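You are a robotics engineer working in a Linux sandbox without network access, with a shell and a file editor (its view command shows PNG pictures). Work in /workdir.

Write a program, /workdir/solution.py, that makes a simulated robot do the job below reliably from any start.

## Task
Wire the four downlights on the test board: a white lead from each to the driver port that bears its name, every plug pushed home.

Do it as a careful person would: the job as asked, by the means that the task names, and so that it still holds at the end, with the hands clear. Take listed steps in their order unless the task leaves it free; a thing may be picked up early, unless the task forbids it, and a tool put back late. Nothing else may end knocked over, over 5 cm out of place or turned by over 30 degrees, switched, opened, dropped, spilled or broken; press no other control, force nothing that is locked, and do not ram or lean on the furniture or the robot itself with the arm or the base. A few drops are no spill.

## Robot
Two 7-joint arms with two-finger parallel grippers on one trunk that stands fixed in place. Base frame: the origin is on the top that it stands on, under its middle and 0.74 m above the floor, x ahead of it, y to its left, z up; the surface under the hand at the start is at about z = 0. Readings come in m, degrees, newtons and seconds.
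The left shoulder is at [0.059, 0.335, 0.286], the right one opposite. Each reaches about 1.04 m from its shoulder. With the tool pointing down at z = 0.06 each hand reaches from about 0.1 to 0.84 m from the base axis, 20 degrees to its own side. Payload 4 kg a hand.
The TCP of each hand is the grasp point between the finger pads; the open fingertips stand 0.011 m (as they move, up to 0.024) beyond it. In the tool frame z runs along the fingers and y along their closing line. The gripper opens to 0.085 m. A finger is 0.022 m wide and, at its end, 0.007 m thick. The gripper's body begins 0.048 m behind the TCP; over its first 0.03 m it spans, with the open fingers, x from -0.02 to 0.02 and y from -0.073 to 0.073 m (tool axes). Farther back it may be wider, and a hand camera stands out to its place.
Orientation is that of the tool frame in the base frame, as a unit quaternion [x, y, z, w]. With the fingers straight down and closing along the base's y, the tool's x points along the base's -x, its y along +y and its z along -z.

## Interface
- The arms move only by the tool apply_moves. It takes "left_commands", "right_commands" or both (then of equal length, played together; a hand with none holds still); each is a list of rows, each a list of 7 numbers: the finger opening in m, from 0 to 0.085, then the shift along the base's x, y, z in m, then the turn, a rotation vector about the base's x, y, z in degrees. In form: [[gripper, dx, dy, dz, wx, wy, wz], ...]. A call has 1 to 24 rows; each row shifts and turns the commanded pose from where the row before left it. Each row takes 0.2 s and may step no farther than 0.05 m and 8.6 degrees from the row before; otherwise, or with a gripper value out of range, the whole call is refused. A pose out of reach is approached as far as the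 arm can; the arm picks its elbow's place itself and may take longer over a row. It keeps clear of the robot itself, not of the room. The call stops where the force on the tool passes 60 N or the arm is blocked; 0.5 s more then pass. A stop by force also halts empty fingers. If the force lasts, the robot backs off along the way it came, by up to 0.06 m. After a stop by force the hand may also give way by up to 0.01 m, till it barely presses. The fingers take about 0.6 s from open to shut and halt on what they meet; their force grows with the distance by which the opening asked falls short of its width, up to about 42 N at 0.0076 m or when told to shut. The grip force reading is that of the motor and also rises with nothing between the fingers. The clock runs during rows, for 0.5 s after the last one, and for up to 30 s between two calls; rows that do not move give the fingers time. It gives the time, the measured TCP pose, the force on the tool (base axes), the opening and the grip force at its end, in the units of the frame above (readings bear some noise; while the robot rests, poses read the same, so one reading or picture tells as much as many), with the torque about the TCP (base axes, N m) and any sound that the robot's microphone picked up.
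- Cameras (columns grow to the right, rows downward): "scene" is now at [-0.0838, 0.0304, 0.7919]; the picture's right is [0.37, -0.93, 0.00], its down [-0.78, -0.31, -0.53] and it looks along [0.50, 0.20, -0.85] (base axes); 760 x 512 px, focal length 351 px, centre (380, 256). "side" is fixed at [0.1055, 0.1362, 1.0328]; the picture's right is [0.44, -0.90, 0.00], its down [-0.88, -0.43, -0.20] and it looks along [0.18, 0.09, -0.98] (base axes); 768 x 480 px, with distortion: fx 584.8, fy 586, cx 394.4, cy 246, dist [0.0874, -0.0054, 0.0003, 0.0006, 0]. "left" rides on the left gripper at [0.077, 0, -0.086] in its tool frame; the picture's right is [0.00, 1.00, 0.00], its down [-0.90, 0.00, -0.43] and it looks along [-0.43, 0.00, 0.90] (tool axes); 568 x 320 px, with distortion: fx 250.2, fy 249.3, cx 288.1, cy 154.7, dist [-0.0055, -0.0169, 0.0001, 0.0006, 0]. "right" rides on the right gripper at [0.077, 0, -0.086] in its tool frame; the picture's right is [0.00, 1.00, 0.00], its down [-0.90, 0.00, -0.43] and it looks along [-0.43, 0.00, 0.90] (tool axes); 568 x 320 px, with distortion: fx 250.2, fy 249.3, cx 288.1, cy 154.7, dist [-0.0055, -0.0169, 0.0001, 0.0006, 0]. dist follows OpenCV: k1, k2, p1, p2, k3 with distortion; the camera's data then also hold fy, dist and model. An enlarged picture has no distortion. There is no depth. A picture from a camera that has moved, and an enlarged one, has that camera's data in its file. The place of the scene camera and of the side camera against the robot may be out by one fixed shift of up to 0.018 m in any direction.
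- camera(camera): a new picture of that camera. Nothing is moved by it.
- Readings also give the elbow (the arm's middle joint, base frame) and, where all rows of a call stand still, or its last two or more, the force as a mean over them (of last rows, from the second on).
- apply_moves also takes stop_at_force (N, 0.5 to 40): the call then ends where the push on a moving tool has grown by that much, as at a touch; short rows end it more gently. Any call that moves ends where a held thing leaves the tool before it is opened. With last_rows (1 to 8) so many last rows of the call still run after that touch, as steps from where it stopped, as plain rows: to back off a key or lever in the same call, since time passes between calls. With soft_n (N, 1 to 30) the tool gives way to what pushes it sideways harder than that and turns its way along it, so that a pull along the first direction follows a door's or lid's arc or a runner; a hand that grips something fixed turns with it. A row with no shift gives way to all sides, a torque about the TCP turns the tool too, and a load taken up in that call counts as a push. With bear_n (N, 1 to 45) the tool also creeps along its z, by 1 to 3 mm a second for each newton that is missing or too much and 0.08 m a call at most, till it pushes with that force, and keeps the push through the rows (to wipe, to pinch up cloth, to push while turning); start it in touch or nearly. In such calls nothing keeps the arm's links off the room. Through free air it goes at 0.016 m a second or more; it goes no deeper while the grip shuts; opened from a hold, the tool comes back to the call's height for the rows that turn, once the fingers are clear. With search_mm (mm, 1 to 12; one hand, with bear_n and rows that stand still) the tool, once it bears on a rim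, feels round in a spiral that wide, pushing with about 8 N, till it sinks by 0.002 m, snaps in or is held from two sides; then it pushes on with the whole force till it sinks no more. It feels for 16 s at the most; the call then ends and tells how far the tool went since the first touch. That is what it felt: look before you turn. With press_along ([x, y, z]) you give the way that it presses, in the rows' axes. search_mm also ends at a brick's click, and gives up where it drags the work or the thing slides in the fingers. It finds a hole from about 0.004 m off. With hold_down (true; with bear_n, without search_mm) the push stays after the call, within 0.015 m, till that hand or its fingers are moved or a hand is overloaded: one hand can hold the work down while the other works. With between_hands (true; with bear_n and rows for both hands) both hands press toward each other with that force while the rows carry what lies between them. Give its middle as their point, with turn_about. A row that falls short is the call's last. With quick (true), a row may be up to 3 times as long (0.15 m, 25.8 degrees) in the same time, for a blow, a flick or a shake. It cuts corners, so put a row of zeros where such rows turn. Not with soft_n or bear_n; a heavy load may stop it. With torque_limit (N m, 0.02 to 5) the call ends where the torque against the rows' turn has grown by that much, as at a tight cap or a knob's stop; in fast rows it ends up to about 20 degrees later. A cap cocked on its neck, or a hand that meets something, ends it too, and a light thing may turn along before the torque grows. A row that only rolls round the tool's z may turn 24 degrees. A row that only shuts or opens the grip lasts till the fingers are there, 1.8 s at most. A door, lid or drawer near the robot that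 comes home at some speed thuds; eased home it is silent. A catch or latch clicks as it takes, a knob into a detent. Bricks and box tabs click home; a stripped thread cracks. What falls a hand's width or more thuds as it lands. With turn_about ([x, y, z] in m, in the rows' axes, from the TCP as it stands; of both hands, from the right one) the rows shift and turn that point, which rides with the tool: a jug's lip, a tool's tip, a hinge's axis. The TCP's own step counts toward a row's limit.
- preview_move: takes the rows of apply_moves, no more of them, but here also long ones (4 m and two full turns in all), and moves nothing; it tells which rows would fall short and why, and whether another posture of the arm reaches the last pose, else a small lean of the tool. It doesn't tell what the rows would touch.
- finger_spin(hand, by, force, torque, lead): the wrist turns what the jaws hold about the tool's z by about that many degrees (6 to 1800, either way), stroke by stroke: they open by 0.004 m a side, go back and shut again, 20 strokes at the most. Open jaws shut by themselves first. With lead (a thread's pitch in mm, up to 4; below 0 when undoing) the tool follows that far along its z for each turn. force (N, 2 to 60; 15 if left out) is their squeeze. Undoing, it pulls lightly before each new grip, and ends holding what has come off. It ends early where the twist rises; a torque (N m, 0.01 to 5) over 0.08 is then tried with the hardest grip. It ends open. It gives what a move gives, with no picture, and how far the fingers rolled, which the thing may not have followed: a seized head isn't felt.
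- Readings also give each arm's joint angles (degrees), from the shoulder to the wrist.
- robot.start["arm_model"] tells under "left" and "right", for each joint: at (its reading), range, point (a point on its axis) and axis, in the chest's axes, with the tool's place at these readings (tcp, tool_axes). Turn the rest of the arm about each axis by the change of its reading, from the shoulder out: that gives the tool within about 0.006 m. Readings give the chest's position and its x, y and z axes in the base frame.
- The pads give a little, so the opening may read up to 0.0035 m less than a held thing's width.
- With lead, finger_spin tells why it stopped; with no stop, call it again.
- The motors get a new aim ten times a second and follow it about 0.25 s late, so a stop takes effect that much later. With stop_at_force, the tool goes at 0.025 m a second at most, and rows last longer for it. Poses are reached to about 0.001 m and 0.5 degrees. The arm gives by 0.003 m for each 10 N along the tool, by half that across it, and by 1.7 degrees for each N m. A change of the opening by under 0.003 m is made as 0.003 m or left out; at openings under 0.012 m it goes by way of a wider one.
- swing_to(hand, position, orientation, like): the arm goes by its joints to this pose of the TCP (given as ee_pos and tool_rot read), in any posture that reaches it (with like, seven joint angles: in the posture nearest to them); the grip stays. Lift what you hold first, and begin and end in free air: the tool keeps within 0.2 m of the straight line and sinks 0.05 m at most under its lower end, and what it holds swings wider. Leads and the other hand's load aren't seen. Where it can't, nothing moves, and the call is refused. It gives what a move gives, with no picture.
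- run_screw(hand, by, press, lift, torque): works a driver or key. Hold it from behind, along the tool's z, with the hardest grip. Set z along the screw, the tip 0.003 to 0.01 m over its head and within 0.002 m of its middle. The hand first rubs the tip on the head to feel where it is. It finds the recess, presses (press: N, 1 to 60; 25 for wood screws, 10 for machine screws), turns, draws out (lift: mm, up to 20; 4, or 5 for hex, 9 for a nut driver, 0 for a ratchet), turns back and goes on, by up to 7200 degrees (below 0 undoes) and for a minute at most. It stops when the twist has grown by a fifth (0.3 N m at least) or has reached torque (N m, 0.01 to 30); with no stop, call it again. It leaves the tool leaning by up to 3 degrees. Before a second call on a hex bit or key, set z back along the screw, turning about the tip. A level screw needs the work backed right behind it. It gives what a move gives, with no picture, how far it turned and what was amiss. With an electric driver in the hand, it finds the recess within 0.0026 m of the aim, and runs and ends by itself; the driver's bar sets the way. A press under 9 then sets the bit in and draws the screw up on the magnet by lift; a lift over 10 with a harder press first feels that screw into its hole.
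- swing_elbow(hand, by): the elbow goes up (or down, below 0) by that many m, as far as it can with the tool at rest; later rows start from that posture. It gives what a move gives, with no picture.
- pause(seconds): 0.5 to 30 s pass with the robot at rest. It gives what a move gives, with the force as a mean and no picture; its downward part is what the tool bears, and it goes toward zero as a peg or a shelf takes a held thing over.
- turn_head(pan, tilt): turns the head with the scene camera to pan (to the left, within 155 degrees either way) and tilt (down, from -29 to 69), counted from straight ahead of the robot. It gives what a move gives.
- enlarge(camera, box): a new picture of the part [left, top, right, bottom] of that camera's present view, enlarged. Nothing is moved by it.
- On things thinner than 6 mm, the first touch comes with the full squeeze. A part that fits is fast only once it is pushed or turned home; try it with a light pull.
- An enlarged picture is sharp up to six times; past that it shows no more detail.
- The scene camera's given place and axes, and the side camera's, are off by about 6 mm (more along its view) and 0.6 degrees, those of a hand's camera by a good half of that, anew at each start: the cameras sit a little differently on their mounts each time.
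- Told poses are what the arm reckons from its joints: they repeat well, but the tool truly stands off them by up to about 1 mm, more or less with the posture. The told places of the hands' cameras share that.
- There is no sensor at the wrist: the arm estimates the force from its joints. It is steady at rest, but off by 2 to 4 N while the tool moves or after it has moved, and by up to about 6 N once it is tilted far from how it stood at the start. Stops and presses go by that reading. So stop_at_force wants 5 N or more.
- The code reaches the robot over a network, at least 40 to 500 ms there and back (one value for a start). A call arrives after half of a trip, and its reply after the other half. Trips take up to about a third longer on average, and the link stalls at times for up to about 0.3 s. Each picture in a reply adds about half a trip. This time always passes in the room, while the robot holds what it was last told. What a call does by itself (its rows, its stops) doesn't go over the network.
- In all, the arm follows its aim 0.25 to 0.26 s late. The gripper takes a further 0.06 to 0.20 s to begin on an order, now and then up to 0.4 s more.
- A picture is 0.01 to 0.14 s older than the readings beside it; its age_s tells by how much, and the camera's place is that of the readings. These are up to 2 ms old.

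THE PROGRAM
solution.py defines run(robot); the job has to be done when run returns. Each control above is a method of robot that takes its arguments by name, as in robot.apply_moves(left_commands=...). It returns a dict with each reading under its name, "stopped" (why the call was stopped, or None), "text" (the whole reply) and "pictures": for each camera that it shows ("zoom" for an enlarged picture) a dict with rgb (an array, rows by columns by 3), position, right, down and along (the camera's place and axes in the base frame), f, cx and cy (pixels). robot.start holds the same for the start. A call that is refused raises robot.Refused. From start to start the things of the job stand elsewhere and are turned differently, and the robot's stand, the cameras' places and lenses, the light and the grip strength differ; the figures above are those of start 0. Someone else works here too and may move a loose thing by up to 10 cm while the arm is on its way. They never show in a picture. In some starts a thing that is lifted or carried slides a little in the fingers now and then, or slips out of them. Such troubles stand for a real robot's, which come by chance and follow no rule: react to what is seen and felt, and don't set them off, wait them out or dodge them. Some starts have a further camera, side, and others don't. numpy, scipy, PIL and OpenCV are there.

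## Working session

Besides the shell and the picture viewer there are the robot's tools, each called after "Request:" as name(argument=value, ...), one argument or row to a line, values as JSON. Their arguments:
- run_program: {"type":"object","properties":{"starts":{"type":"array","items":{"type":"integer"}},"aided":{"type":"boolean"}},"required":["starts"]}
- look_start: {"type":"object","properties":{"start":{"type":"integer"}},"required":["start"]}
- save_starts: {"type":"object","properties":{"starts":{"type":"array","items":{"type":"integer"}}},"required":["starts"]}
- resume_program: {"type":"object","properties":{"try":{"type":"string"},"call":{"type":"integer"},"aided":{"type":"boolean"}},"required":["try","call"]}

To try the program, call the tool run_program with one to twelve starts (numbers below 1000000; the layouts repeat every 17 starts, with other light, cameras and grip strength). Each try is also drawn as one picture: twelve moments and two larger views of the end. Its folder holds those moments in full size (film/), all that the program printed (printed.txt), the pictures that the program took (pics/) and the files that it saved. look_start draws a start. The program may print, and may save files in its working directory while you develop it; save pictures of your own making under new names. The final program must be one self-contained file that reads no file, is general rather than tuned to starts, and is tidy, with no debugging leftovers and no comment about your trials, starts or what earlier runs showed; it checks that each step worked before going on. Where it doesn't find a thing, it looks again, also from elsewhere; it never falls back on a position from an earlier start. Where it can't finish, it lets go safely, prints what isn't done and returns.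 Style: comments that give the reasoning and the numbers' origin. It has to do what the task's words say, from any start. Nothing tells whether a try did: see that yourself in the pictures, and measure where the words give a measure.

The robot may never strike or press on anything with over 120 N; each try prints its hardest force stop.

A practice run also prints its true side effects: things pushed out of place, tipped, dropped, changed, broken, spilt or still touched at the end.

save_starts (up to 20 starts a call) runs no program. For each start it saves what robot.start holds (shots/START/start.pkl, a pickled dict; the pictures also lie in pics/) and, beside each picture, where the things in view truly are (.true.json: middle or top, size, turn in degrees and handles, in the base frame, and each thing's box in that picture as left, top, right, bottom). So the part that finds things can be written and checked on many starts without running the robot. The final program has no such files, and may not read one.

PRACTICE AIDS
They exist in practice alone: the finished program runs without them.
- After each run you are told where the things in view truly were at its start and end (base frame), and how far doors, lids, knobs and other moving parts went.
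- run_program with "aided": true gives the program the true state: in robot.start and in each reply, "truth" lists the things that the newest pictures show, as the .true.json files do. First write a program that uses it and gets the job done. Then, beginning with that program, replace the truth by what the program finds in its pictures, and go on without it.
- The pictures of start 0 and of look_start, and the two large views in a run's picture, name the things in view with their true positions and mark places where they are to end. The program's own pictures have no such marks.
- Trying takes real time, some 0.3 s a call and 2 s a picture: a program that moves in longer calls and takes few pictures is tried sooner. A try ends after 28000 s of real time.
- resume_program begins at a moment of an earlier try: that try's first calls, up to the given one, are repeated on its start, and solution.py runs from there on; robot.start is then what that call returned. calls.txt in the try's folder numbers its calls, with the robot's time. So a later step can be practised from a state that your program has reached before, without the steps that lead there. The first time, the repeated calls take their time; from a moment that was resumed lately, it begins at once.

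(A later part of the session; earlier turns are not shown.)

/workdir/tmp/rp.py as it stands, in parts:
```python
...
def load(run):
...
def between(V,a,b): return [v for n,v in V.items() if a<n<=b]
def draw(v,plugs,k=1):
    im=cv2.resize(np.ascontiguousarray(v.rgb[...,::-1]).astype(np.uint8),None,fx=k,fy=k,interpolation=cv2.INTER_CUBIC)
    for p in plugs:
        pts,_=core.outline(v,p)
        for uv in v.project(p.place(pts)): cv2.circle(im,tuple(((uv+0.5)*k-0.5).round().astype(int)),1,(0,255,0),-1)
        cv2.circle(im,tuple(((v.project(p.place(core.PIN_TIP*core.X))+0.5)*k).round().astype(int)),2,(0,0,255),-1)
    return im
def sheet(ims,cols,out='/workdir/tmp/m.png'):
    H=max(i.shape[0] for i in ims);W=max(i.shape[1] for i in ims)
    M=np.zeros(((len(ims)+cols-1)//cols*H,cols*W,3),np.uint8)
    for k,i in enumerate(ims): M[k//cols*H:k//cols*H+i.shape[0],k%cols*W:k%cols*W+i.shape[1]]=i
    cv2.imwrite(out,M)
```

```bash
cd /workdir; cat src/g_plan.py src/h_job.py | tail -n +331; cat dev.py; cat lg.py
```

```text
    def carry(self, plug, held, *poses):
        """Moves the held plug, and stops if its cord catches on something."""
        arrived = self.arm.glide(*poses, pace=0.02, stop_at_force=15)
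        at, axes = self.arm.pose
        plug.at, plug.axes = at + axes @ held.at, axes @ held.axes
        if not self.holding():
            raise Failed("the plug slipped out of the fingers")
        if not arrived:
            raise Failed("the hand was stopped with the plug in it")

    def set_down(self, plug, held, at, axes):
        self.carry(plug, held, (at + 0.012 * Z, axes))
        self.arm.glide((at + 0.0005 * Z, axes), pace=0.005, stop_at_force=10)
        plug.at = self.arm.pose[0] + axes @ held.at

    def let_go(self):
        """Opens the fingers only a little, so that they push nothing, and draws them back."""
        arm = self.arm
        if arm.aim[0][2] < VIEW_HEIGHT - 0.01 or arm.asked_opening == 0:
            arm.grip(STRADDLE + 0.004)
            arm.shift(-0.04 * arm.aim[1][:, 2], pace=0.015)
        arm.rise()

    def move_plug(self, plug, spot):
        """Lays the plug in that spot."""
        scene = self.scene
        obstacles = scene.obstacles(plug)
        for grasp in itertools.islice(self.moving_grasps(plug, obstacles), 30):
            at, axes = grasp.pose(spot, lean=0)
            if clearance(at, axes, STRADDLE, obstacles) > 0.001 and self.reachable(at, axes) is not None:
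                break
        else:
            raise Failed("there is no room to take the plug")
        self.pick(plug, grasp)
        # Just over the other plugs, or over the seated ones if it starts on the board.
        rise = max(0.11 - plug.at[2], 0) if scene.board.height(plug.at) else 0.022
        start, start_axes = self.arm.aim
        lifted, over = start + rise * Z, np.append(at[:2], max(start[2] + rise, at[2] + 0.022))
        # The wrist can't turn all the way round, so the camera passes on the side away from the arm.
        yaws = [wrap(bearing(frame[:, 1]) + 90 - scene.board.yaw) for frame in (start_axes, axes)]
        halfway = ((lifted + over) / 2, turn(Z, (yaws[1] - yaws[0]) / 2) @ start_axes)
        self.carry(plug, grasp.held(), (lifted, start_axes), halfway, (over, axes))
        self.set_down(plug, grasp.held(), at, axes)

    def in_hand(self, held):
        """Looks at the plug between the fingers, where it may have slid. Gives it in the tool frame."""
        at, axes = self.arm.pose
        view = self.arm.look(at + axes @ held.at, 0.12)
        guess = Plug(view.tool_at + view.tool_axes @ held.at, view.tool_axes @ held.axes)
        fits = [fit_plug([view], Plug(guess.at + slide * guess.pin, guess.axes),
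                         np.array([0.003, 0.0007, 0.001, 0.005, 0.03, 0.01]), 0.0007)
                for slide in (0, 0.005, -0.005)]
        seen, share = max(fits, key=lambda fit: fit[1])
        if share < 0.3:
            return held
        return Plug((seen.at - view.tool_at) @ view.tool_axes, view.tool_axes.T @ seen.axes)

    def push(self, **options):
        """Presses straight down with up to 45 N. Tells whether the plug snapped home."""
        self.arm.play([np.zeros(6)] * 5, bear_n=45, press_along=[0, 0, -1], **options)
        return "snap" in self.arm.reading["text"]

    def insert(self, plug, held, socket):
        """Sets the held plug's pin into the socket under it, and pushes."""
        arm, board = self.arm, self.scene.board
        axes = arm.aim[1]
        # The camera can't see well how far off the pin is, so further tries go nearer and farther.
        for out in (0, 0.005, -0.005):
            held = self.in_hand(held)
            at = board.sockets[socket] + out * board.axes[:, 0] - axes @ held.place(PIN_TIP * X)
            arm.glide((at + 0.010 * Z, axes), (at + 0.003 * Z, axes), pace=0.005, stop_at_force=10)
            if self.push(search_mm=5):
                return
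            if not self.holding():
                raise Failed("the plug slipped out of the fingers")
            tip = arm.pose[0] + axes @ self.in_hand(held).place(PIN_TIP * X)
            if tip[2] < board.sockets[socket][2] - 0.004:
                return
            self.carry(plug, held, (at + 0.012 * Z, axes))
        raise Failed("the pin didn't find the socket")

    def plug_in(self, plug, grasp, socket):
        """Takes the plug to a socket and pushes it in; if it won't go in, lays it back."""
        arm, scene, board = self.arm, self.scene, self.scene.board
        self.pick(plug, grasp)
        held, (start, start_axes) = grasp.held(), arm.aim
        axes = tool_axes(board.yaw, grasp.tilt - 90)
        at = board.sockets[socket] - axes @ held.place(PIN_TIP * X)
        # The hand first comes upright and then turns, all before the board and high enough to pass
        # the seated plugs. Heading for the socket from the outset keeps the cord slack.
        front = np.append((at + 0.10 * board.axes[:, 0])[:2], 0.15)
        upright = (np.append((0.7 * start + 0.3 * front)[:2], 0.11), tool_axes(bearing(plug.pin), -5))
        way = [(start + 0.03 * Z, start_axes), upright, (front, axes), (at + 0.06 * Z, axes)]
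        self.carry(plug, held, *way, (at + 0.012 * Z, axes))
        try:
            self.insert(plug, held, socket)
        except Failed:
            if self.holding():
                self.carry(plug, held, *way[::-1])
                self.set_down(plug, held, start, start_axes)
            raise
        self.let_go()
        scene.loose.remove(plug)
        plug.update(scene.home_pose(socket))
        scene.seated[socket] = plug
        self.secure(socket)

    def secure(self, socket):
        """Checks that the plug in a socket is home, and presses it home if it stands short."""
        arm, scene = self.arm, self.scene
        held, axes = Grasp(PLUGGING_TILT).held(), tool_axes(scene.board.yaw, PLUGGING_TILT - 90)
        for _ in range(4):
            gap = scene.gap_under(socket)
            if gap is None:
                scene.loose.append(scene.seated.pop(socket))
                raise Failed("the plug doesn't stand in its socket")
            if gap < 0.002:
                return
            at = scene.home_pose(socket).at + gap * Z - axes @ held.at
            back = at - 0.05 * axes[:, 2]
            arm.asked_opening = STRADDLE + 0.004
            arm.glide((np.append(back[:2], VIEW_HEIGHT), axes), (back, axes))
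            if arm.glide((at, axes), pace=0.01, stop_at_force=12):
                arm.grip(0.0)
                if self.holding():
                    self.push()
            self.let_go()
        raise Failed("a plug won't go home")

    # ------------------------------------------------------------------ the leads

    def tug(self):
        """Pulls one plug outward. The plug that follows it is the other end of its lead."""
        scene = self.scene

        def cost(plug):
            """Leads next to the board go first, so that no wired cord is laid across a loose one."""
            hemmed_in = cord_room(*Grasp(0).pose(plug), plug.cords) < 0.0005
            return scene.board.local(plug.at)[0] + 0.03 * hemmed_in + 0.05 * plug.trouble

        for plug in sorted((plug for plug in scene.loose if plug.lead is None), key=cost):
            spot = self.clear_spot(plug, pull=0.055)
            if spot:
                break
        else:
            raise Failed("no plug has room to be pulled")
        plug.trouble += 1
        scene.refresh(plug)
        self.move_plug(plug, spot)
        self.let_go()
        moved = scene.survey()
        pulled = min(scene.loose, key=lambda other: apart(other, spot))
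        # A lead that is dragged lies taut. Others that it took along are unlikely to end so.
        followers = [other for other in moved if -0.025 < apart(other, pulled) - LEAD_LENGTH < 0.012]
        if apart(pulled, spot) < 0.025 and len(followers) == 1:
            pulled.lead = followers[0].lead = next(self.lead_numbers)
            pulled.trouble = 0

    def deduce(self):
        """Names the last plugs by elimination, and forgets a lead that has lost its other end."""
        scene = self.scene
        plugs = scene.loose + list(scene.seated.values())
        leads = [plug.lead for plug in plugs]
        for plug in scene.loose:
            if leads.count(plug.lead) == 1:
                plug.lead = None
        unknown = [plug for plug in scene.loose if plug.lead is None]
        single = [plug.lead for plug in scene.seated.values() if leads.count(plug.lead) == 1]
        if len(plugs) == 8 and len(unknown) + len(single) == 2:
            lead = single[0] if single else next(self.lead_numbers)
            for plug in unknown:
                plug.lead = lead

    def next_plug(self):
        """The plug to put in next and its socket, or None if a lead has to be made out first."""
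        scene = self.scene
        for socket, seated in scene.seated.items():
            if scene.mate[socket] not in scene.seated:
                return next(((plug, scene.mate[socket]) for plug in scene.loose if plug.lead == seated.lead), None)
        known = [plug for plug in scene.loose if plug.lead is not None]
        if not known:
            return None
        # The inner lights go first, as the cords of the outer ones pass over their sockets.
        light = min((k for k in LIGHTS if k not in scene.seated), key=lambda k: abs(SOCKETS[k, 1]))
        ends = sorted((plug for plug in known if plug.lead == known[0].lead), key=self.side_of)
        near, far = ends if SOCKETS[light, 1] < SOCKETS[scene.mate[light], 1] else ends[::-1]
        # Begin at the light, unless that would drag the other end along.
        if apart(far, scene.home_pose(light)) < SLACK_REACH + 0.03:
            return near, light
        return far, scene.mate[light]

    def step(self):
        """Does the next thing that is needed, and looks at what has come of it."""
        scene = self.scene
        self.deduce()
        on_board = [plug for plug in scene.loose if scene.board.height(plug.at) and plug.trouble < 2]
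        plug, socket = self.next_plug() or (None, None)
        if plug is None:
            return self.tug()
        if on_board:
            plug = on_board[0]
        plug.trouble += 1
        scene.refresh(plug)
        # After two failures in a row it is laid out afresh.
        grasp = not on_board and plug.trouble % 3 and self.plugging_grasp(plug, scene.obstacles(plug))
        if grasp:
            self.plug_in(plug, grasp, socket)
        else:
            spot = self.clear_spot(plug, pull=None)
            if spot is None:
                raise Failed("there is no clear spot for the plug")
            self.move_plug(plug, spot)
            self.let_go()
            plug.trouble = 0
        scene.survey()

    def park_right_arm(self):
        """Back in front of its own shoulder, high over the table."""
        way = np.array([0.40, -0.45, 0.35]) - self.robot.start["right_ee_pos"]
        count = int(np.linalg.norm(way) / 0.04) + 1
        self.robot.apply_moves(right_commands=[[WIDE_OPEN, *(way / count).tolist(), 0, 0, 0]] * count)

    def run(self):
        scene = self.scene
        self.dice = np.random.default_rng(0)
        self.park_right_arm()
        scene.find_board()
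        scene.survey()
        # Four leads take 11 to 19 steps when nothing goes wrong.
        for _ in range(45):
            try:
                if len(scene.seated) < 8:
                    self.step()
                else:
                    for socket in range(8):
                        self.secure(socket)
                    return
            except Failed as failure:
                print(failure)
                self.let_go()
                scene.survey()
        raise Failed("too many steps have failed")


def run(robot):
    job = Job(robot)
    try:
        job.run()
        print("All four lights are wired.")
    except (Failed, robot.Refused) as failure:
        print(f"Not finished: {failure}. {len(job.scene.seated)} of 8 plugs are in.")
    job.let_go()
"""debug wrapper"""
import sys,time,functools,pickle,traceback
sys.path.insert(0,'/workdir')
import numpy as np, core
np.set_printoptions(precision=4,suppress=True,linewidth=200)
LOG=open('log.txt','w',buffering=1)
def log(*a): print(*a,file=LOG)
def pl(p): return f'({p.at[0]:.4f} {p.at[1]:.4f} {p.at[2]:.4f} h{core.bearing(p.pin):.0f} p{np.degrees(np.arcsin(p.pin[2])):.1f} r{np.degrees(np.arcsin(p.axes[2,1])):.0f})'
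def fmt(x):
    if isinstance(x,core.Plug): return pl(x)
    if isinstance(x,core.Grasp): return f'G(t{x.tilt} c{x.camera} l{x.lean} f{x.forward} u{x.lift})'
    if isinstance(x,core.View): return f'V{x.n}'
    if isinstance(x,np.ndarray): return str(x) if x.size<7 else f'a{x.shape}'
    if isinstance(x,(list,tuple)): return '['+' '.join(map(fmt,x))+']' if len(x)<9 else f'list{len(x)}'
    if isinstance(x,dict): return f'dict{len(x)}'
    if isinstance(x,float): return f'{x:.4g}'
    return str(x)
class Spy:
    def __init__(s,r): s._r=r; s.start=r.start; s.Refused=r.Refused; s.n=0; s.truth=[]; s.clock=0
    def __getattr__(s,name):
        f=getattr(s._r,name)
        def call(**kw):
            s.n+=1
            r=f(**kw)
            if 'truth' in r and r.get('pictures'): s.truth=[(t['centre'],t['tilt']) for t in r['truth'] if t['name']=='lead plug']
            if 'clock' in r:
                s.clock=r['clock']
                extra=[l for l in r['text'].split('\n') if not l.startswith(('left_','right_','chest','head','clock')) and 'joints allow' not in l]
                o={k:v for k,v in kw.items() if k not in('left_commands','right_commands','like','orientation','position','hand')}
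                log('      #',s.n,r['clock'],name[:5],len(kw.get('left_commands',[])),o or '',r['left_ee_pos'],'F',r['left_contact_force'],'o',r['left_opening'],'q',[round(v) for v in r['left_joint angles']],*extra)
                if extra: log('    ! #',s.n,' '.join(extra).replace('the left tool went since the first touch','went').replace('; the commanded pose is now the measured one','').replace(' (left hand)','').replace('it sank and bears again, or is held from two sides','sank'),'z',r['left_ee_pos'][2])
            return r
        return call
SPY=None; VIEWS=[]
_vi=core.View.__init__
def vi(self,picture,*a):
    _vi(self,picture,*a); self.n=SPY.n
    VIEWS.append((SPY.n,{k:v for k,v in picture.items() if k!='rgb'},a,SPY.truth,hash_of(picture['rgb'])))
def hash_of(rgb): return int(np.asarray(rgb,np.int64).sum())
core.View.__init__=vi
depth=[0]; SHARE=[0]
_fit=core.fit_plug
def fit(*a,**k):
    r=_fit(*a,**k); r[0].share=r[1]; return r
core.fit_plug=fit
def near_truth(c):
    if not SPY.truth: return ''
    t=min(SPY.truth,key=lambda t:np.linalg.norm(t[0]-c)); return f'true-est {((t[0]-c)*1000).round(1)} tilt {t[1]}'
def short(p): return f'[{p.lead if p.lead is not None else "?"}]{p.at[0]:.3f},{p.at[1]:.3f}'+(f',{p.at[2]:.3f}' if p.at[2]>0.01 else '')+f' h{core.bearing(p.pin):.0f}'
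def trace(cls,name):
    f=getattr(cls,name)
    @functools.wraps(f)
    def g(self,*a,**k):
        n0=SPY.n
        big=name in('tug','move_plug','plug_in','pick')
        if big: log('>' if name!='pick' else '  >',name,fmt(a[1:] if name=='pick' else a),'@',n0,SPY.clock)
        try: r=f(self,*a,**k)
        except core.Failed as e:
            if not hasattr(e,'told'): e.told=1; log('FAILED',name,e,'@',SPY.n)
            raise
        if name=='survey':
            log('  survey @',n0,SPY.n,len(self.loose),'of',8-len(self.seated),'|',' '.join(('*' if p in r else '')+short(p) for p in sorted(self.loose,key=lambda p:p.at[1])))
        elif name=='in_hand':
            at,ax=self.arm.pose; log('  in_hand',((r.at-a[0].at)@a[0].axes*1000).round(1),f'share {getattr(r,"share",0):.2f}' if r is not a[0] else 'NOT SEEN',near_truth(at+ax@r.at),'@',SPY.n)
        elif name=='inspect':
            log('    inspect',short(a[0]),'->',(pl(r)+f' {r.share:.2f} '+near_truth(r.at)) if r else 'None','@',SPY.n)
        elif name=='gap_under': log('  gap',a[0],None if r is None else round(r*1000,1),near_truth(self.home_pose(a[0]).at),'@',SPY.n)
        elif name=='find_board': log('  board',self.board.at,self.board.yaw,self.mate,self.arm.mount_error)
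        elif name=='tug': log('  paired',[(p.lead,round(float(core.apart(p,q)),3)) for p in self.scene.loose for q in self.scene.loose if id(p)<id(q) and p.lead is not None and p.lead==q.lead])
        return r
    setattr(cls,name,g)
for cls in (core.Job,core.Scene):
    for n in ('find_board','survey','inspect','refresh','pick','move_plug','in_hand','plug_in','tug','gap_under','secure','step','carry','insert'):
        if hasattr(cls,n): trace(cls,n)
def run(robot,body=None):
    global SPY
    SPY=Spy(robot); t=time.time()
    try: (body or core.run)(SPY)
    except Exception:
        log(traceback.format_exc()); print(traceback.format_exc()[-300:])
    pickle.dump(VIEWS,open('views.pkl','wb'))
    log('real',round(time.time()-t),'calls',SPY.n)
"""compact log: lg.py run [from_call [to_call]]"""
import sys,re
L=[l.rstrip() for l in open(f'/workdir/runs/{sys.argv[1]}/log.txt') if not l.startswith('      #')]
lo=int(sys.argv[2]) if len(sys.argv)>2 else 0; hi=int(sys.argv[3]) if len(sys.argv)>3 else 1e9
def P(m): return f'({float(m[1]):.3f},{float(m[2]):.3f}'+(f',{float(m[3]):.3f}' if float(m[3])>0.0095 else '')+f' h{m[4]}'+(f' p{float(m[5]):.0f}' if abs(float(m[5]))>5 else '')+')'
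out=[];cur='';n=0
for l in L:
    m=re.search(r'(?:@|! #) (\d+)',l); n=int(m[1]) if m else n
    if not lo<=n<=hi: continue
    l=re.sub(r'\((\S+) (\S+) (\S+) h(\S+) p(\S+) r\S+?\)',P,l)
    if l.startswith('> tug'): out.append(cur); cur='TUG'; continue
    if l.startswith('>'):
        if cur!='TUG': out.append(cur); cur=''
        cur+=re.sub(r' G\(t45 c1 l0 f0.001 u0.0005\)','',re.sub(r' @ (\d+) .*',r' @\1',l[1:])).replace('move_plug','mv').replace('plug_in','IN').replace('[','').replace(']','')
    elif l.startswith('  > pick'):
        if ' IN ' not in cur: cur+=' '+l.split('G(')[1].split(')')[0].replace(' f0 ',' ').replace(' l0','').replace(' u0.001','')
    elif l.startswith('  survey'):
        a,b=l.split('|'); t=a.split()
        cur+=f' |S{int(t[3])-int(t[2])}'+(f' ONLY {t[4]}/{t[6]}' if t[4]!=t[6] else '')+''.join(' *'+x for x in re.findall(r'\*(\S+ \S+)',b))
    elif l.startswith('    inspect'):
        if l.rstrip().split(' @')[0].endswith('None'): cur+=' x'
    elif l.startswith('  paired'): cur+=' '+l.strip().replace('paired ','P')
    elif l.startswith('  in_hand'):
        v=[list(map(float,x.split())) for x in re.findall(r'\[(.*?)\]',l)]; t=re.search(r'tilt (\d+)',l)
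        if 'NOT' in l or any(abs(x)>2.5 for y in v for x in y) or t and int(t[1])>4: cur+=' HAND'+re.sub(r'\s+',' ',l[9:]).replace('share 0.00 ','')
    elif l.startswith('  gap'): t=l.split(); cur+=f' gap{t[2]}'
    elif l.startswith('    !'):
        l=l[8:].replace('heard: ','').replace('stopped in row 5: sank','').replace('the force on the tool changed by as much as was asked; the commanded pose now lies on the row\'s line, as far along as the tool got','FORCE')
        cur+=' snap' if re.match(r'\d+ (went: \[.*?\] )?snap\s+z',l) else ' {'+l+'}'
    elif l.startswith('  board'): pass
    else: cur+=' <'+l.strip()+'>'
out.append(cur)
last=None;k=0
for o in out:
    if o: print(o[:420])
```

```bash
cd /workdir; cat tmp/rp.py tmp/ds.py tmp/ev.py; ls runs/009_start0 runs/009_start0/film; nproc; free -g
```

```text
"""replay helper: rp.load(run) -> dict call no -> View (with .truth, .file)"""
import sys,glob,pickle,re,numpy as np,cv2
sys.path.insert(0,'/workdir')
import core
np.set_printoptions(precision=4,suppress=True,linewidth=200)
def pl(p): return f'({p.at[0]:.4f} {p.at[1]:.4f} {p.at[2]:.4f} h{core.bearing(p.pin):.0f} p{np.degrees(np.arcsin(p.pin[2])):.1f} r{np.degrees(np.arcsin(p.axes[2,1])):.0f})'
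def load(run):
    d=f'/workdir/runs/{run}'
    V=pickle.load(open(d+'/views.pkl','rb'))
    by={}
    for f in sorted(glob.glob(d+'/pics/*_zoom.png')):
        im=cv2.imread(f)[...,::-1]; by[int(im.astype(np.int64).sum())]=(f,im)
    out={}
    mount=V[-1][2][1]
    for n,pic,a,truth,h in V:
        if h not in by: continue
        v=core.View(dict(pic,rgb=by[h][1]),a[0],mount); v.n=n; v.truth=truth; v.file=by[h][0]; out[n]=v
    m=re.search(r'board \[(.*?)\] (\S+)',open(d+'/log.txt').read())
    board=core.Board(*map(float,m[1].split()),float(m[2])) if m else None
    return out,board
def between(V,a,b): return [v for n,v in V.items() if a<n<=b]
def draw(v,plugs,k=1):
    im=cv2.resize(np.ascontiguousarray(v.rgb[...,::-1]).astype(np.uint8),None,fx=k,fy=k,interpolation=cv2.INTER_CUBIC)
    for p in plugs:
        pts,_=core.outline(v,p)
        for uv in v.project(p.place(pts)): cv2.circle(im,tuple(((uv+0.5)*k-0.5).round().astype(int)),1,(0,255,0),-1)
        cv2.circle(im,tuple(((v.project(p.place(core.PIN_TIP*core.X))+0.5)*k).round().astype(int)),2,(0,0,255),-1)
    return im
def sheet(ims,cols,out='/workdir/tmp/m.png'):
    H=max(i.shape[0] for i in ims);W=max(i.shape[1] for i in ims)
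    M=np.zeros(((len(ims)+cols-1)//cols*H,cols*W,3),np.uint8)
    for k,i in enumerate(ims): M[k//cols*H:k//cols*H+i.shape[0],k%cols*W:k%cols*W+i.shape[1]]=i
    cv2.imwrite(out,M)
from rp import *
import glob,ast,os
def data():
    if os.path.exists('/workdir/tmp/ds.pkl'):
        raw=pickle.load(open('/workdir/tmp/ds.pkl','rb'))
    else:
        raw=[]
        for d in sorted(glob.glob('/workdir/runs/00[78]_*'),key=lambda d:int(d.split('start')[1])):
            V,board=load(d.split('/')[-1]); L=open(d+'/log.txt').read().split('\n')
            sw=[tuple(map(int,l.split()[1:])) for l in L if l.startswith('sweep')]
            cl=[(int(l.split()[1]),int(l.split()[2]),np.array(ast.literal_eval(l[l.index('['):]))) for l in L if l.startswith('close')]
            for v in V.values(): v.rgb=v.rgb.astype(np.uint8)
            raw.append((int(d.split('start')[1]),V,board,sw,cl))
        pickle.dump(raw,open('/workdir/tmp/ds.pkl','wb'))
    for s,V,board,sw,cl in raw:
        for v in V.values(): v.rgb=v.rgb.astype(np.float32)
        yield s,board,[between(V,*x) for x in sw],[(between(V,a,b),c) for a,b,c in cl]
        V.clear()
from ds import *
import time
A=[]
_fit=core.fit_plug
last=[0]
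def fit(*a,**k):
    r=_fit(*a,**k); last[0]=r[1]; return r
core.fit_plug=fit
for s,board,sw,cl in data():
    t=time.time()
    T=np.array([c for _,c in cl]); out=[]
    gs=core.guess_plugs(sw[0]+(sw[1] if s==29 else []),board,[]); dt=time.time()-t
    U=[]
    for g in gs:
        if all(core.apart(g,u)>0.008 for u in U): U.append(g)
    rank=''.join('T' if np.linalg.norm(T-g.at,axis=1).min()<0.008 else 'f' for g in U)
    for vs,c in cl:
        g=min(U,key=lambda p:np.linalg.norm(p.at-c))
        if np.linalg.norm(g.at-c)>0.008: out.append(f'MISS{c}'); continue
        q=core.find_plug(vs,g,[],[(0,0,0)])
        if q is None: out.append(f'NOFIT{c}{pl(g)}{last[0]:.2f}'); continue
        if q.pin[1]*(c[1]-0.26)<0: out.append(f'FLIP{c}')
        A.append(np.r_[(g.at-q.at)*1000,(core.bearing(g.pin)-core.bearing(q.pin)+90)%180-90,(q.at-c)*1000,np.degrees(np.arcsin(q.pin[2])),last[0]])
    print(s,rank,f'{dt:.1f} {time.time()-t:.1f}',*out)
A=np.vstack(A); print('cols: guess-fit xyz head | close xyz pitch share')
print('mean',A.mean(0).round(2)); print('std ',A.std(0).round(2)); print('max ',abs(A).max(0).round(1),'minshare',np.sort(A[:,-1])[:6].round(2))
print('guess-fit dist',np.sort(np.linalg.norm(A[:,:3],axis=1))[-12:].round(1))
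runs/009_start0:
calls.txt
film
film.png
log.txt
pics
printed.txt
solution.py
views.pkl

runs/009_start0/film:
00_0s.png
01_51s.png
02_101s.png
03_228s.png
04_357s.png
05_548s.png
06_765s.png
07_942s.png
08_1171s.png
09_1601s.png
10_1974s.png
11_2417s.png
2
               total        used        free      shared  buff/cache   available
Mem:               3           0           3           0           0           3
Swap:              0           0           0
```

```bash
cd /workdir; for k in 0 1 2 3; do echo == $k; python lg.py 009_start$k | head -32; done
```

```text
== 0
 |S45 *[?]0.384,-0.077 h-78 *[?]0.327,0.043 h-73 *[?]0.285,0.045 h-90 *[?]0.439,0.127 h-82 *[?]0.283,0.424 h104 *[?]0.298,0.545 h93 *[?]0.334,0.549 h85 *[?]0.362,0.633 h99
TUG mv (0.285,0.045 h-90) (0.323,-0.036 h-90) @77 t0 c1 l-16 |S17 *[?]0.316,0.472 h77 P[(0, 0.508)]
 IN (0.323,-0.037 h-87 p-9) 1 @110 snap gap-0.9 |S12
 mv (0.317,0.472 h77) (0.343,0.474 h90) @144 t0 c1 u0.005 |S13
 IN (0.343,0.475 h84) 7 @173 snap gap-0.8 |S16
TUG mv (0.298,0.545 h93) (0.403,0.614 h90) @211 t20 c-1 f-0.008 |S17 *[?]0.315,0.111 h-99 P[(1, 0.512)]
 IN (0.402,0.614 h88) 2 @248 {259 went: [0.0018, 0.0021, -0.0043] z 0.074} gap3.7 snap gap-0.7 |S12
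 mv (0.314,0.109 h-97) (0.363,0.124 h-90) @294 t0 c-1 l8 |S17
 mv (0.366,0.121 h-83) (0.353,0.104 h-90) @327 t0 c-1 u0.005 |S13
 IN (0.354,0.103 h-86) 4 @356 snap gap-0.9 |S20 *[?]0.350,0.143,0.012 h-38 *[?]0.285,0.360,0.013 h64
TUG mv (0.285,0.360,0.012 h64 p-32) (0.323,0.434 h90) @398 t20 c1 l8 |S21 *[?]0.315,0.409,0.011 h54 P[]
TUG mv (0.351,0.132,0.012 h-29 p-29) (0.353,0.064 h-90) @435 t0 c1 |S17 *[?]0.322,0.419,0.010 h45 P[]
TUG mv (0.322,0.419,0.011 h46 p-20) (0.343,0.474 h90) @468 t20 c1 |S21 *[?]0.342,0.461,0.010 h64 P[]
TUG mv (0.346,0.069 h-63) (0.343,-0.006 h-90) @505 t20 c1 |S21 P[]
TUG mv (0.439,0.127 h-82) (0.433,0.054 h-90) @542 t0 c-1 |S17 *[?]0.373,0.561 h100 P[(2, 0.511)]
 IN (0.373,0.561 h100) 6 @575 snap gap-0.0 |S20 *[2]0.460,0.016 h-42
 IN (0.461,0.016 h-42) 0 @617 {628 went: [0.0002, 0.0005, -0.0026] z 0.0744} gap4.4 snap gap-0.6 |S12
 mv (0.337,0.008 h-81) (0.333,0.004 h-90) @663 t-20 c1 |S13
 IN (0.331,0.007 h-84) 5 @692 snap gap1.7 |S16 *[3]0.320,0.458 h69
 mv (0.320,0.458 h69) (0.343,0.454 h90) @730 t-20 c1 |S13
 mv (0.343,0.458 h64) (0.343,0.454 h90) @759 t0 c1 |S13
 mv (0.343,0.457 h64) (0.343,0.454 h90) @788 t0 c1 |S13
 mv (0.342,0.456 h65) (0.343,0.454 h90) @817 t0 c1 |S13
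 mv (0.344,0.455 h68) (0.343,0.454 h90) @846 t0 c1 |S13
 mv (0.343,0.455 h69) (0.343,0.454 h90) @875 t0 c1 |S13
 mv (0.343,0.454 h68) (0.343,0.454 h90) @904 t0 c1 |S13
 mv (0.343,0.456 h69) (0.343,0.454 h90) @933 t0 c1 |S13
 mv (0.342,0.453 h68) (0.343,0.454 h90) @962 t0 c1 |S13
 mv (0.342,0.455 h69) (0.343,0.454 h90) @991 t0 c1 |S13
 mv (0.341,0.454 h69) (0.343,0.454 h90) @1020 t0 c1 |S13
 mv (0.342,0.454 h68) (0.343,0.454 h90) @1049 t0 c1 |S13
 mv (0.342,0.454 h67) (0.343,0.454 h90) @1078 t-20 c1 |S13
== 1
 |S45 *[?]0.292,-0.031 h-92 *[?]0.379,0.008 h-93 *[?]0.347,0.053 h-88 *[?]0.406,0.136 h-118 *[?]0.312,0.480 h88 *[?]0.404,0.516 h97 *[?]0.324,0.564 h92 *[?]0.371,0.617 h83
TUG mv (0.312,0.480 h88) (0.403,0.596 h90) @73 t0 c-1 f-0.008 |S21 *[?]0.304,0.096 h-102 P[(0, 0.509)]
 IN (0.404,0.596 h88 p-10) 7 @114 snap gap-0.9 |S16 *[0]0.298,0.066 h-138
 mv (0.298,0.066 h-138) (0.313,-0.014 h-90) @152 t20 c-1 |S13
 IN (0.312,-0.014 h-98) 1 @181 snap gap-1.2 |S12
TUG mv (0.346,0.053 h-88) (0.343,-0.014 h-90) @215 t0 c1 |S17 *[?]0.327,0.497 h91 P[(1, 0.511)]
 IN (0.344,-0.015 h-90) 4 @252 snap gap-0.8 |S16 *[1]0.329,0.520 h91
 IN (0.329,0.520 h90) 2 @290 snap gap-0.8 |S12
TUG mv (0.379,0.008 h-93) (0.383,-0.064 h-90) @324 t0 c-1 |S17 *[?]0.403,0.447 h88 P[(2, 0.512)]
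 IN (0.403,0.447 h88) 6 @357 snap gap-0.6 |S20 *[2]0.396,-0.089 h-70 *[3]0.331,0.108 h-96
 IN (0.397,-0.089 h-70) 0 @399 snap gap-0.8 |S12
 IN (0.330,0.108 h-96) 5 @433 snap gap-0.2 |S12
 mv (0.369,0.619 h66) (0.363,0.616 h90) @467 t0 c1 |S17
 IN (0.367,0.620 h76) G(t40 c1 l0 f0.001 u0.0005) 3 @500 {511 went: [-0.0002, 0.0006, -0.0024] z 0.0718} gap4.5 snap gap-1.4 |S0 gap-0.7 gap-1.1 gap-0.5 gap-0.9 gap-0.7 gap-0.9 gap-0.8 gap-0.2 <real 971 calls 562>
== 2
 |S45 *[?]0.317,-0.120 h-90 *[?]0.294,-0.017 h-91 *[?]0.435,0.003 h-90 *[?]0.314,0.069 h-96 *[?]0.310,0.392 h91 *[?]0.302,0.494 h89 *[?]0.431,0.515 h90 *[?]0.337,0.579 h89
TUG mv (0.295,-0.017 h-91) (0.353,-0.090 h-90) @73 t0 c-1 |S21 *[?]0.299,0.419 h92 P[(0, 0.511)]
 IN (0.353,-0.089 h-90) 1 @110 {121 went: [-0.0011, 0.0011, -0.0029] z 0.0745} gap5.3 snap gap-0.1 |S20 *[0]0.299,0.432 h93
 mv (0.299,0.431 h93) (0.372,0.430 h90) @168 t0 c1 |S17
 IN (0.376,0.435 h80) 7 @201 snap gap0.1 |S12
TUG mv (0.309,0.391 h93) (0.372,0.460 h90) @235 t0 c-1 |S17 *[?]0.318,-0.048 h-91 P[(1, 0.511)]
 mv (0.318,-0.048 h-91) (0.343,-0.050 h-90) @268 t0 c1 |S13
 IN (0.342,-0.050 h-89) 4 @297 snap gap0.6 x |S24 *[1]0.361,0.476 h71
 mv (0.361,0.476 h72) (0.372,0.480 h90) @343 t-20 c1 |S17
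 mv (0.372,0.482 h84) (0.392,0.480 h90) @376 t-20 c1 |S17
 mv (0.393,0.482 h80) (0.402,0.470 h90) @409 t-20 c1 |S17
 mv (0.404,0.473 h79) (0.352,0.450 h90) @442 t-20 c1 |S17
 IN (0.350,0.452 h98) 2 @475 snap gap0.1 |S20 *[?]0.285,0.109 h-80 *[?]0.348,0.593 h109
TUG mv (0.285,0.109 h-80) (0.323,-0.000 h-90) @517 t0 c-1 l-16 |S17 *[?]0.332,0.503 h76 P[(2, 0.504)]
 IN (0.431,0.514 h90) 6 @550 HAND [ 1.5 -0.1 -0.3] true-est [-1.5 -1.1 -1. ] tilt 9 @ 559 {561 went: [0.0039, 0.0029, -0.0038] z 0.0793} HAND [-2.5 -0. -0.2] true-est [-2.6 -0.9 -0.4] tilt 3 @ 562 gap5.5 snap gap-0.5 |S16 *[3]0.446,-0.023 h-39
 IN (0.446,-0.023 h-39) 0 @600 {611 went: [0.0002, 0.0023, -0.0028] z 0.0743} gap4.4 snap gap-0.4 |S12
 IN (0.325,0.001 h-87) 5 @646 {657 went: [0.0013, 0.0019, -0.0031] z 0.0778} gap5.2 snap gap1.0 |S16 *[2]0.310,0.531 h93
 mv (0.310,0.531 h93) (0.352,0.510 h90) @696 t0 c-1 |S13
 IN (0.352,0.513 h95) 3 @725 {736 went: [0.0003, -0.0008, -0.0036] z 0.0753} gap5.7 snap gap0.1 |S0 gap-0.9 gap-1.2 gap0.3 gap-0.4 gap-0.4 gap-0.2 gap-0.3 gap0.0 <real 1406 calls 787>
== 3
 |S45 *[?]0.322,-0.040 h-84 *[?]0.300,0.063 h-90 *[?]0.369,0.065 h-91 *[?]0.421,0.157 h-91 *[?]0.393,0.457 h92 *[?]0.299,0.575 h90 *[?]0.350,0.575 h92 *[?]0.425,0.669 h89
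TUG mv (0.299,0.575 h90) (0.344,0.660 h90) @73 t20 c1 |S17 *[?]0.302,0.151 h-95 P[(0, 0.51)]
 IN (0.344,0.661 h89 p-10) 7 @106 snap gap-0.6 {133 thud z 0.2702} x x x x x x x x x |S80 *[0]0.260,0.135,0.017 h-113
 mv (0.256,0.131,0.012 h-103 p-18) (0.413,0.080 h-90) @208 <FAILED move_plug there is no room to take the plug @ 208> |S20
 mv (0.256,0.131,0.014 h-103 p-17) (0.413,0.080 h-90) @232 <FAILED move_plug there is no room to take the plug @ 232> |S20
 mv (0.255,0.129,0.012 h-89) (0.413,0.080 h-90) @256 <FAILED move_plug there is no room to take the plug @ 256> |S20
 mv (0.255,0.129,0.012 h-90) (0.413,0.080 h-90) @280 <FAILED move_plug there is no room to take the plug @ 280> |S20
 mv (0.249,0.129 h-90) (0.413,0.080 h-90) @304 <FAILED move_plug there is no room to take the plug @ 304> |S20
 mv (0.250,0.129 h-90) (0.413,0.080 h-90) @328 <FAILED move_plug there is no room to take the plug @ 328> |S20
 mv (0.250,0.129 h-90) (0.413,0.080 h-90) @352 <FAILED move_plug there is no room to take the plug @ 352> |S20
 mv (0.250,0.129 h-90) (0.413,0.080 h-90) @376 <FAILED move_plug there is no room to take the plug @ 376> |S20
 mv (0.250,0.129 h-90) (0.413,0.080 h-90) @400 <FAILED move_plug there is no room to take the plug @ 400> |S20
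 mv (0.250,0.129 h-90) (0.413,0.080 h-90) @424 <FAILED move_plug there is no room to take the plug @ 424> |S20
 mv (0.250,0.129 h-90) (0.413,0.080 h-90) @448 <FAILED move_plug there is no room to take the plug @ 448> |S22
 mv (0.250,0.129 h-90) (0.413,0.080 h-90) @474 <FAILED move_plug there is no room to take the plug @ 474> |S20
 mv (0.250,0.129 h-90) (0.413,0.080 h-90) @498 <FAILED move_plug there is no room to take the plug @ 498> |S20
 mv (0.250,0.129 h-90) (0.413,0.080 h-90) @522 <FAILED move_plug there is no room to take the plug @ 522> |S20
 mv (0.250,0.129 h-90) (0.413,0.080 h-90) @546 <FAILED move_plug there is no room to take the plug @ 546> |S20
 mv (0.250,0.129 h-90) (0.413,0.080 h-90) @570 <FAILED move_plug there is no room to take the plug @ 570> |S20
 mv (0.250,0.129 h-90) (0.413,0.080 h-90) @594 <FAILED move_plug there is no room to take the plug @ 594> |S20
 mv (0.250,0.129 h-90) (0.413,0.080 h-90) @618 <FAILED move_plug there is no room to take the plug @ 618> |S20
 mv (0.250,0.129 h-90) (0.413,0.080 h-90) @642 <FAILED move_plug there is no room to take the plug @ 642> |S20
 mv (0.250,0.129 h-90) (0.413,0.080 h-90) @666 <FAILED move_plug there is no room to take the plug @ 666> |S20
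 mv (0.250,0.129 h-90) (0.413,0.080 h-90) @690 <FAILED move_plug there is no room to take the plug @ 690> |S20
 mv (0.250,0.129 h-90) (0.413,0.080 h-90) @714 <FAILED move_plug there is no room to take the plug @ 714> |S20
 mv (0.250,0.129 h-90) (0.413,0.080 h-90) @738 <FAILED move_plug there is no room to take the plug @ 738> |S22
 mv (0.250,0.129 h-90) (0.413,0.080 h-90) @764 <FAILED move_plug there is no room to take the plug @ 764> |S20
 mv (0.250,0.129 h-90) (0.413,0.080 h-90) @788 <FAILED move_plug there is no room to take the plug @ 788> |S20
 mv (0.250,0.129 h-90) (0.413,0.080 h-90) @812 <FAILED move_plug there is no room to take the plug @ 812> |S20
 mv (0.250,0.129 h-90) (0.413,0.080 h-90) @836 <FAILED move_plug there is no room to take the plug @ 836> |S20
 mv (0.250,0.129 h-90) (0.413,0.080 h-90) @860 <FAILED move_plug there is no room to take the plug @ 860> |S20
 mv (0.250,0.129 h-90) (0.413,0.080 h-90) @884 <FAILED move_plug there is no room to take the plug @ 884> |S20
```

View /workdir/runs/009_start1/film.png

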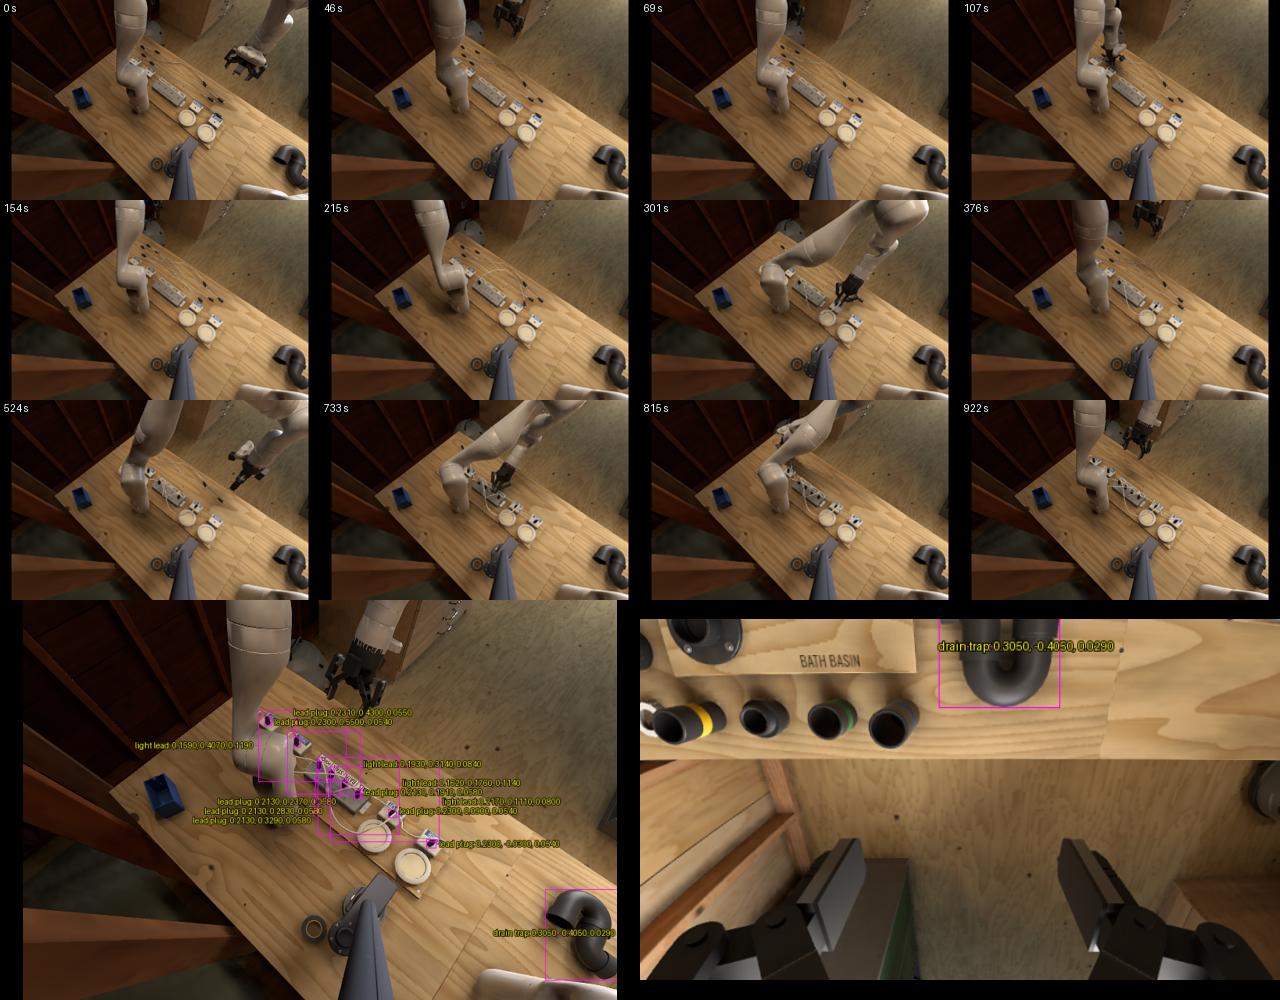

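```bash
cd /workdir; grep -v '^      #' runs/009_start3/log.txt | sed -n 14,40p | cut -c1-220
```

```text
  > pick [G(t20 c1 l0 f0 u0.001)] @ 73 101.1
    inspect [?]0.303,0.153 h82 -> (0.3025 0.1514 0.0071 h-95 p-0.8 r-1) 0.94 true-est [-0.5 -0.4 -0.1] tilt 90 @ 102
  survey @ 85 102 8 of 8 | [?]0.322,-0.040 h-84 [?]0.369,0.065 h-91 *[?]0.302,0.151 h-95 [?]0.421,0.157 h-91 [?]0.393,0.457 h92 [?]0.350,0.575 h92 [?]0.344,0.659 h90 [?]0.425,0.669 h89
  paired [(0, 0.51)]
    inspect [0]0.344,0.659 h90 -> (0.3444 0.6610 0.0085 h89 p-9.6 r-0) 0.80 true-est [-0.4 -1.   0.5] tilt 81 @ 106
> plug_in [(0.3444 0.6610 0.0085 h89 p-9.6 r-0) G(t45 c1 l0 f0.001 u0.0005) 7] @ 106 156.4
  > pick [G(t45 c1 l0 f0.001 u0.0005)] @ 106 156.4
  in_hand [ 0.4 -0.4  0.1] share 0.00 true-est [-0.9  0.2 -0.2] tilt 4 @ 115
    ! # 117 went: [0.0029, -0.0006, -0.012] heard: snap stopped in row 5: sank z 0.0708
  gap 7 -0.6 true-est [ 0.3 -0.4  0.6] tilt 3 @ 124
    ! # 133 heard: thud z 0.2702
    inspect [?]0.323,-0.029 h84 -> (0.3193 -0.0430 0.0065 h-81 p-0.4 r-1) 0.94 true-est [-0.3  0.   0.5] tilt 90 @ 140
    inspect [0]0.302,0.151 h-95 -> None @ 144
    inspect [?]0.323,-0.029 h85 -> None @ 160
    inspect [0]0.302,0.151 h-95 -> None @ 164
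    inspect [?]0.370,0.065 h87 -> None @ 180
    inspect [?]0.422,0.158 h85 -> None @ 184
    inspect [?]0.350,0.575 h-87 -> None @ 188
    inspect [?]0.323,-0.029 h85 -> None @ 192
    inspect [?]0.426,0.669 h90 -> None @ 196
    inspect [?]0.393,0.456 h-89 -> None @ 200
    inspect [?]0.261,0.137,0.027 h-90 -> (0.2604 0.1350 0.0171 h-113 p-28.0 r-33) 0.61 true-est [108.6 -71.  -10.1] tilt 90 @ 204
  survey @ 124 204 7 of 7 | [?]0.319,-0.043 h-81 [?]0.369,0.065 h-91 *[0]0.260,0.135,0.017 h-113 [?]0.421,0.157 h-91 [?]0.393,0.457 h92 [?]0.350,0.575 h92 [?]0.425,0.669 h89
    inspect [0]0.260,0.135,0.017 h-113 -> (0.2559 0.1310 0.0123 h-103 p-17.6 r-49) 0.62 true-est [113.1 -67.   -5.3] tilt 90 @ 208
> move_plug [(0.2559 0.1310 0.0123 h-103 p-17.6 r-49) (0.4135 0.0796 0.0066 h-90 p0.0 r0)] @ 208 312.5
FAILED move_plug there is no room to take the plug @ 208
    inspect [?]0.323,-0.030 h85 -> (0.3194 -0.0430 0.0064 h-82 p-0.1 r-19) 0.96 true-est [-0.4 -0.   0.6] tilt 90 @ 224
```

```bash
cd /workdir/tmp; cat > t9.py <<'E'
from rp import *
V,b=load('009_start3')
vs=between(V,136,140)+between(V,200,204)
sheet([draw(v,[]) for v in vs],2)
print([v.n for v in vs], vs[0].truth)
E
python t9.py
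```

```text
[138, 140, 202, 204] [([0.421, 0.157, 0.007], 90), ([0.425, 0.668, 0.007], 90), ([0.319, -0.043, 0.007], 90), ([0.393, 0.457, 0.007], 90), ([0.369, 0.064, 0.007], 90), ([0.35, 0.574, 0.007], 90), ([0.328, -0.02, 0.008], 88), ([0.214, 0.379, 0.059], 2)]
```

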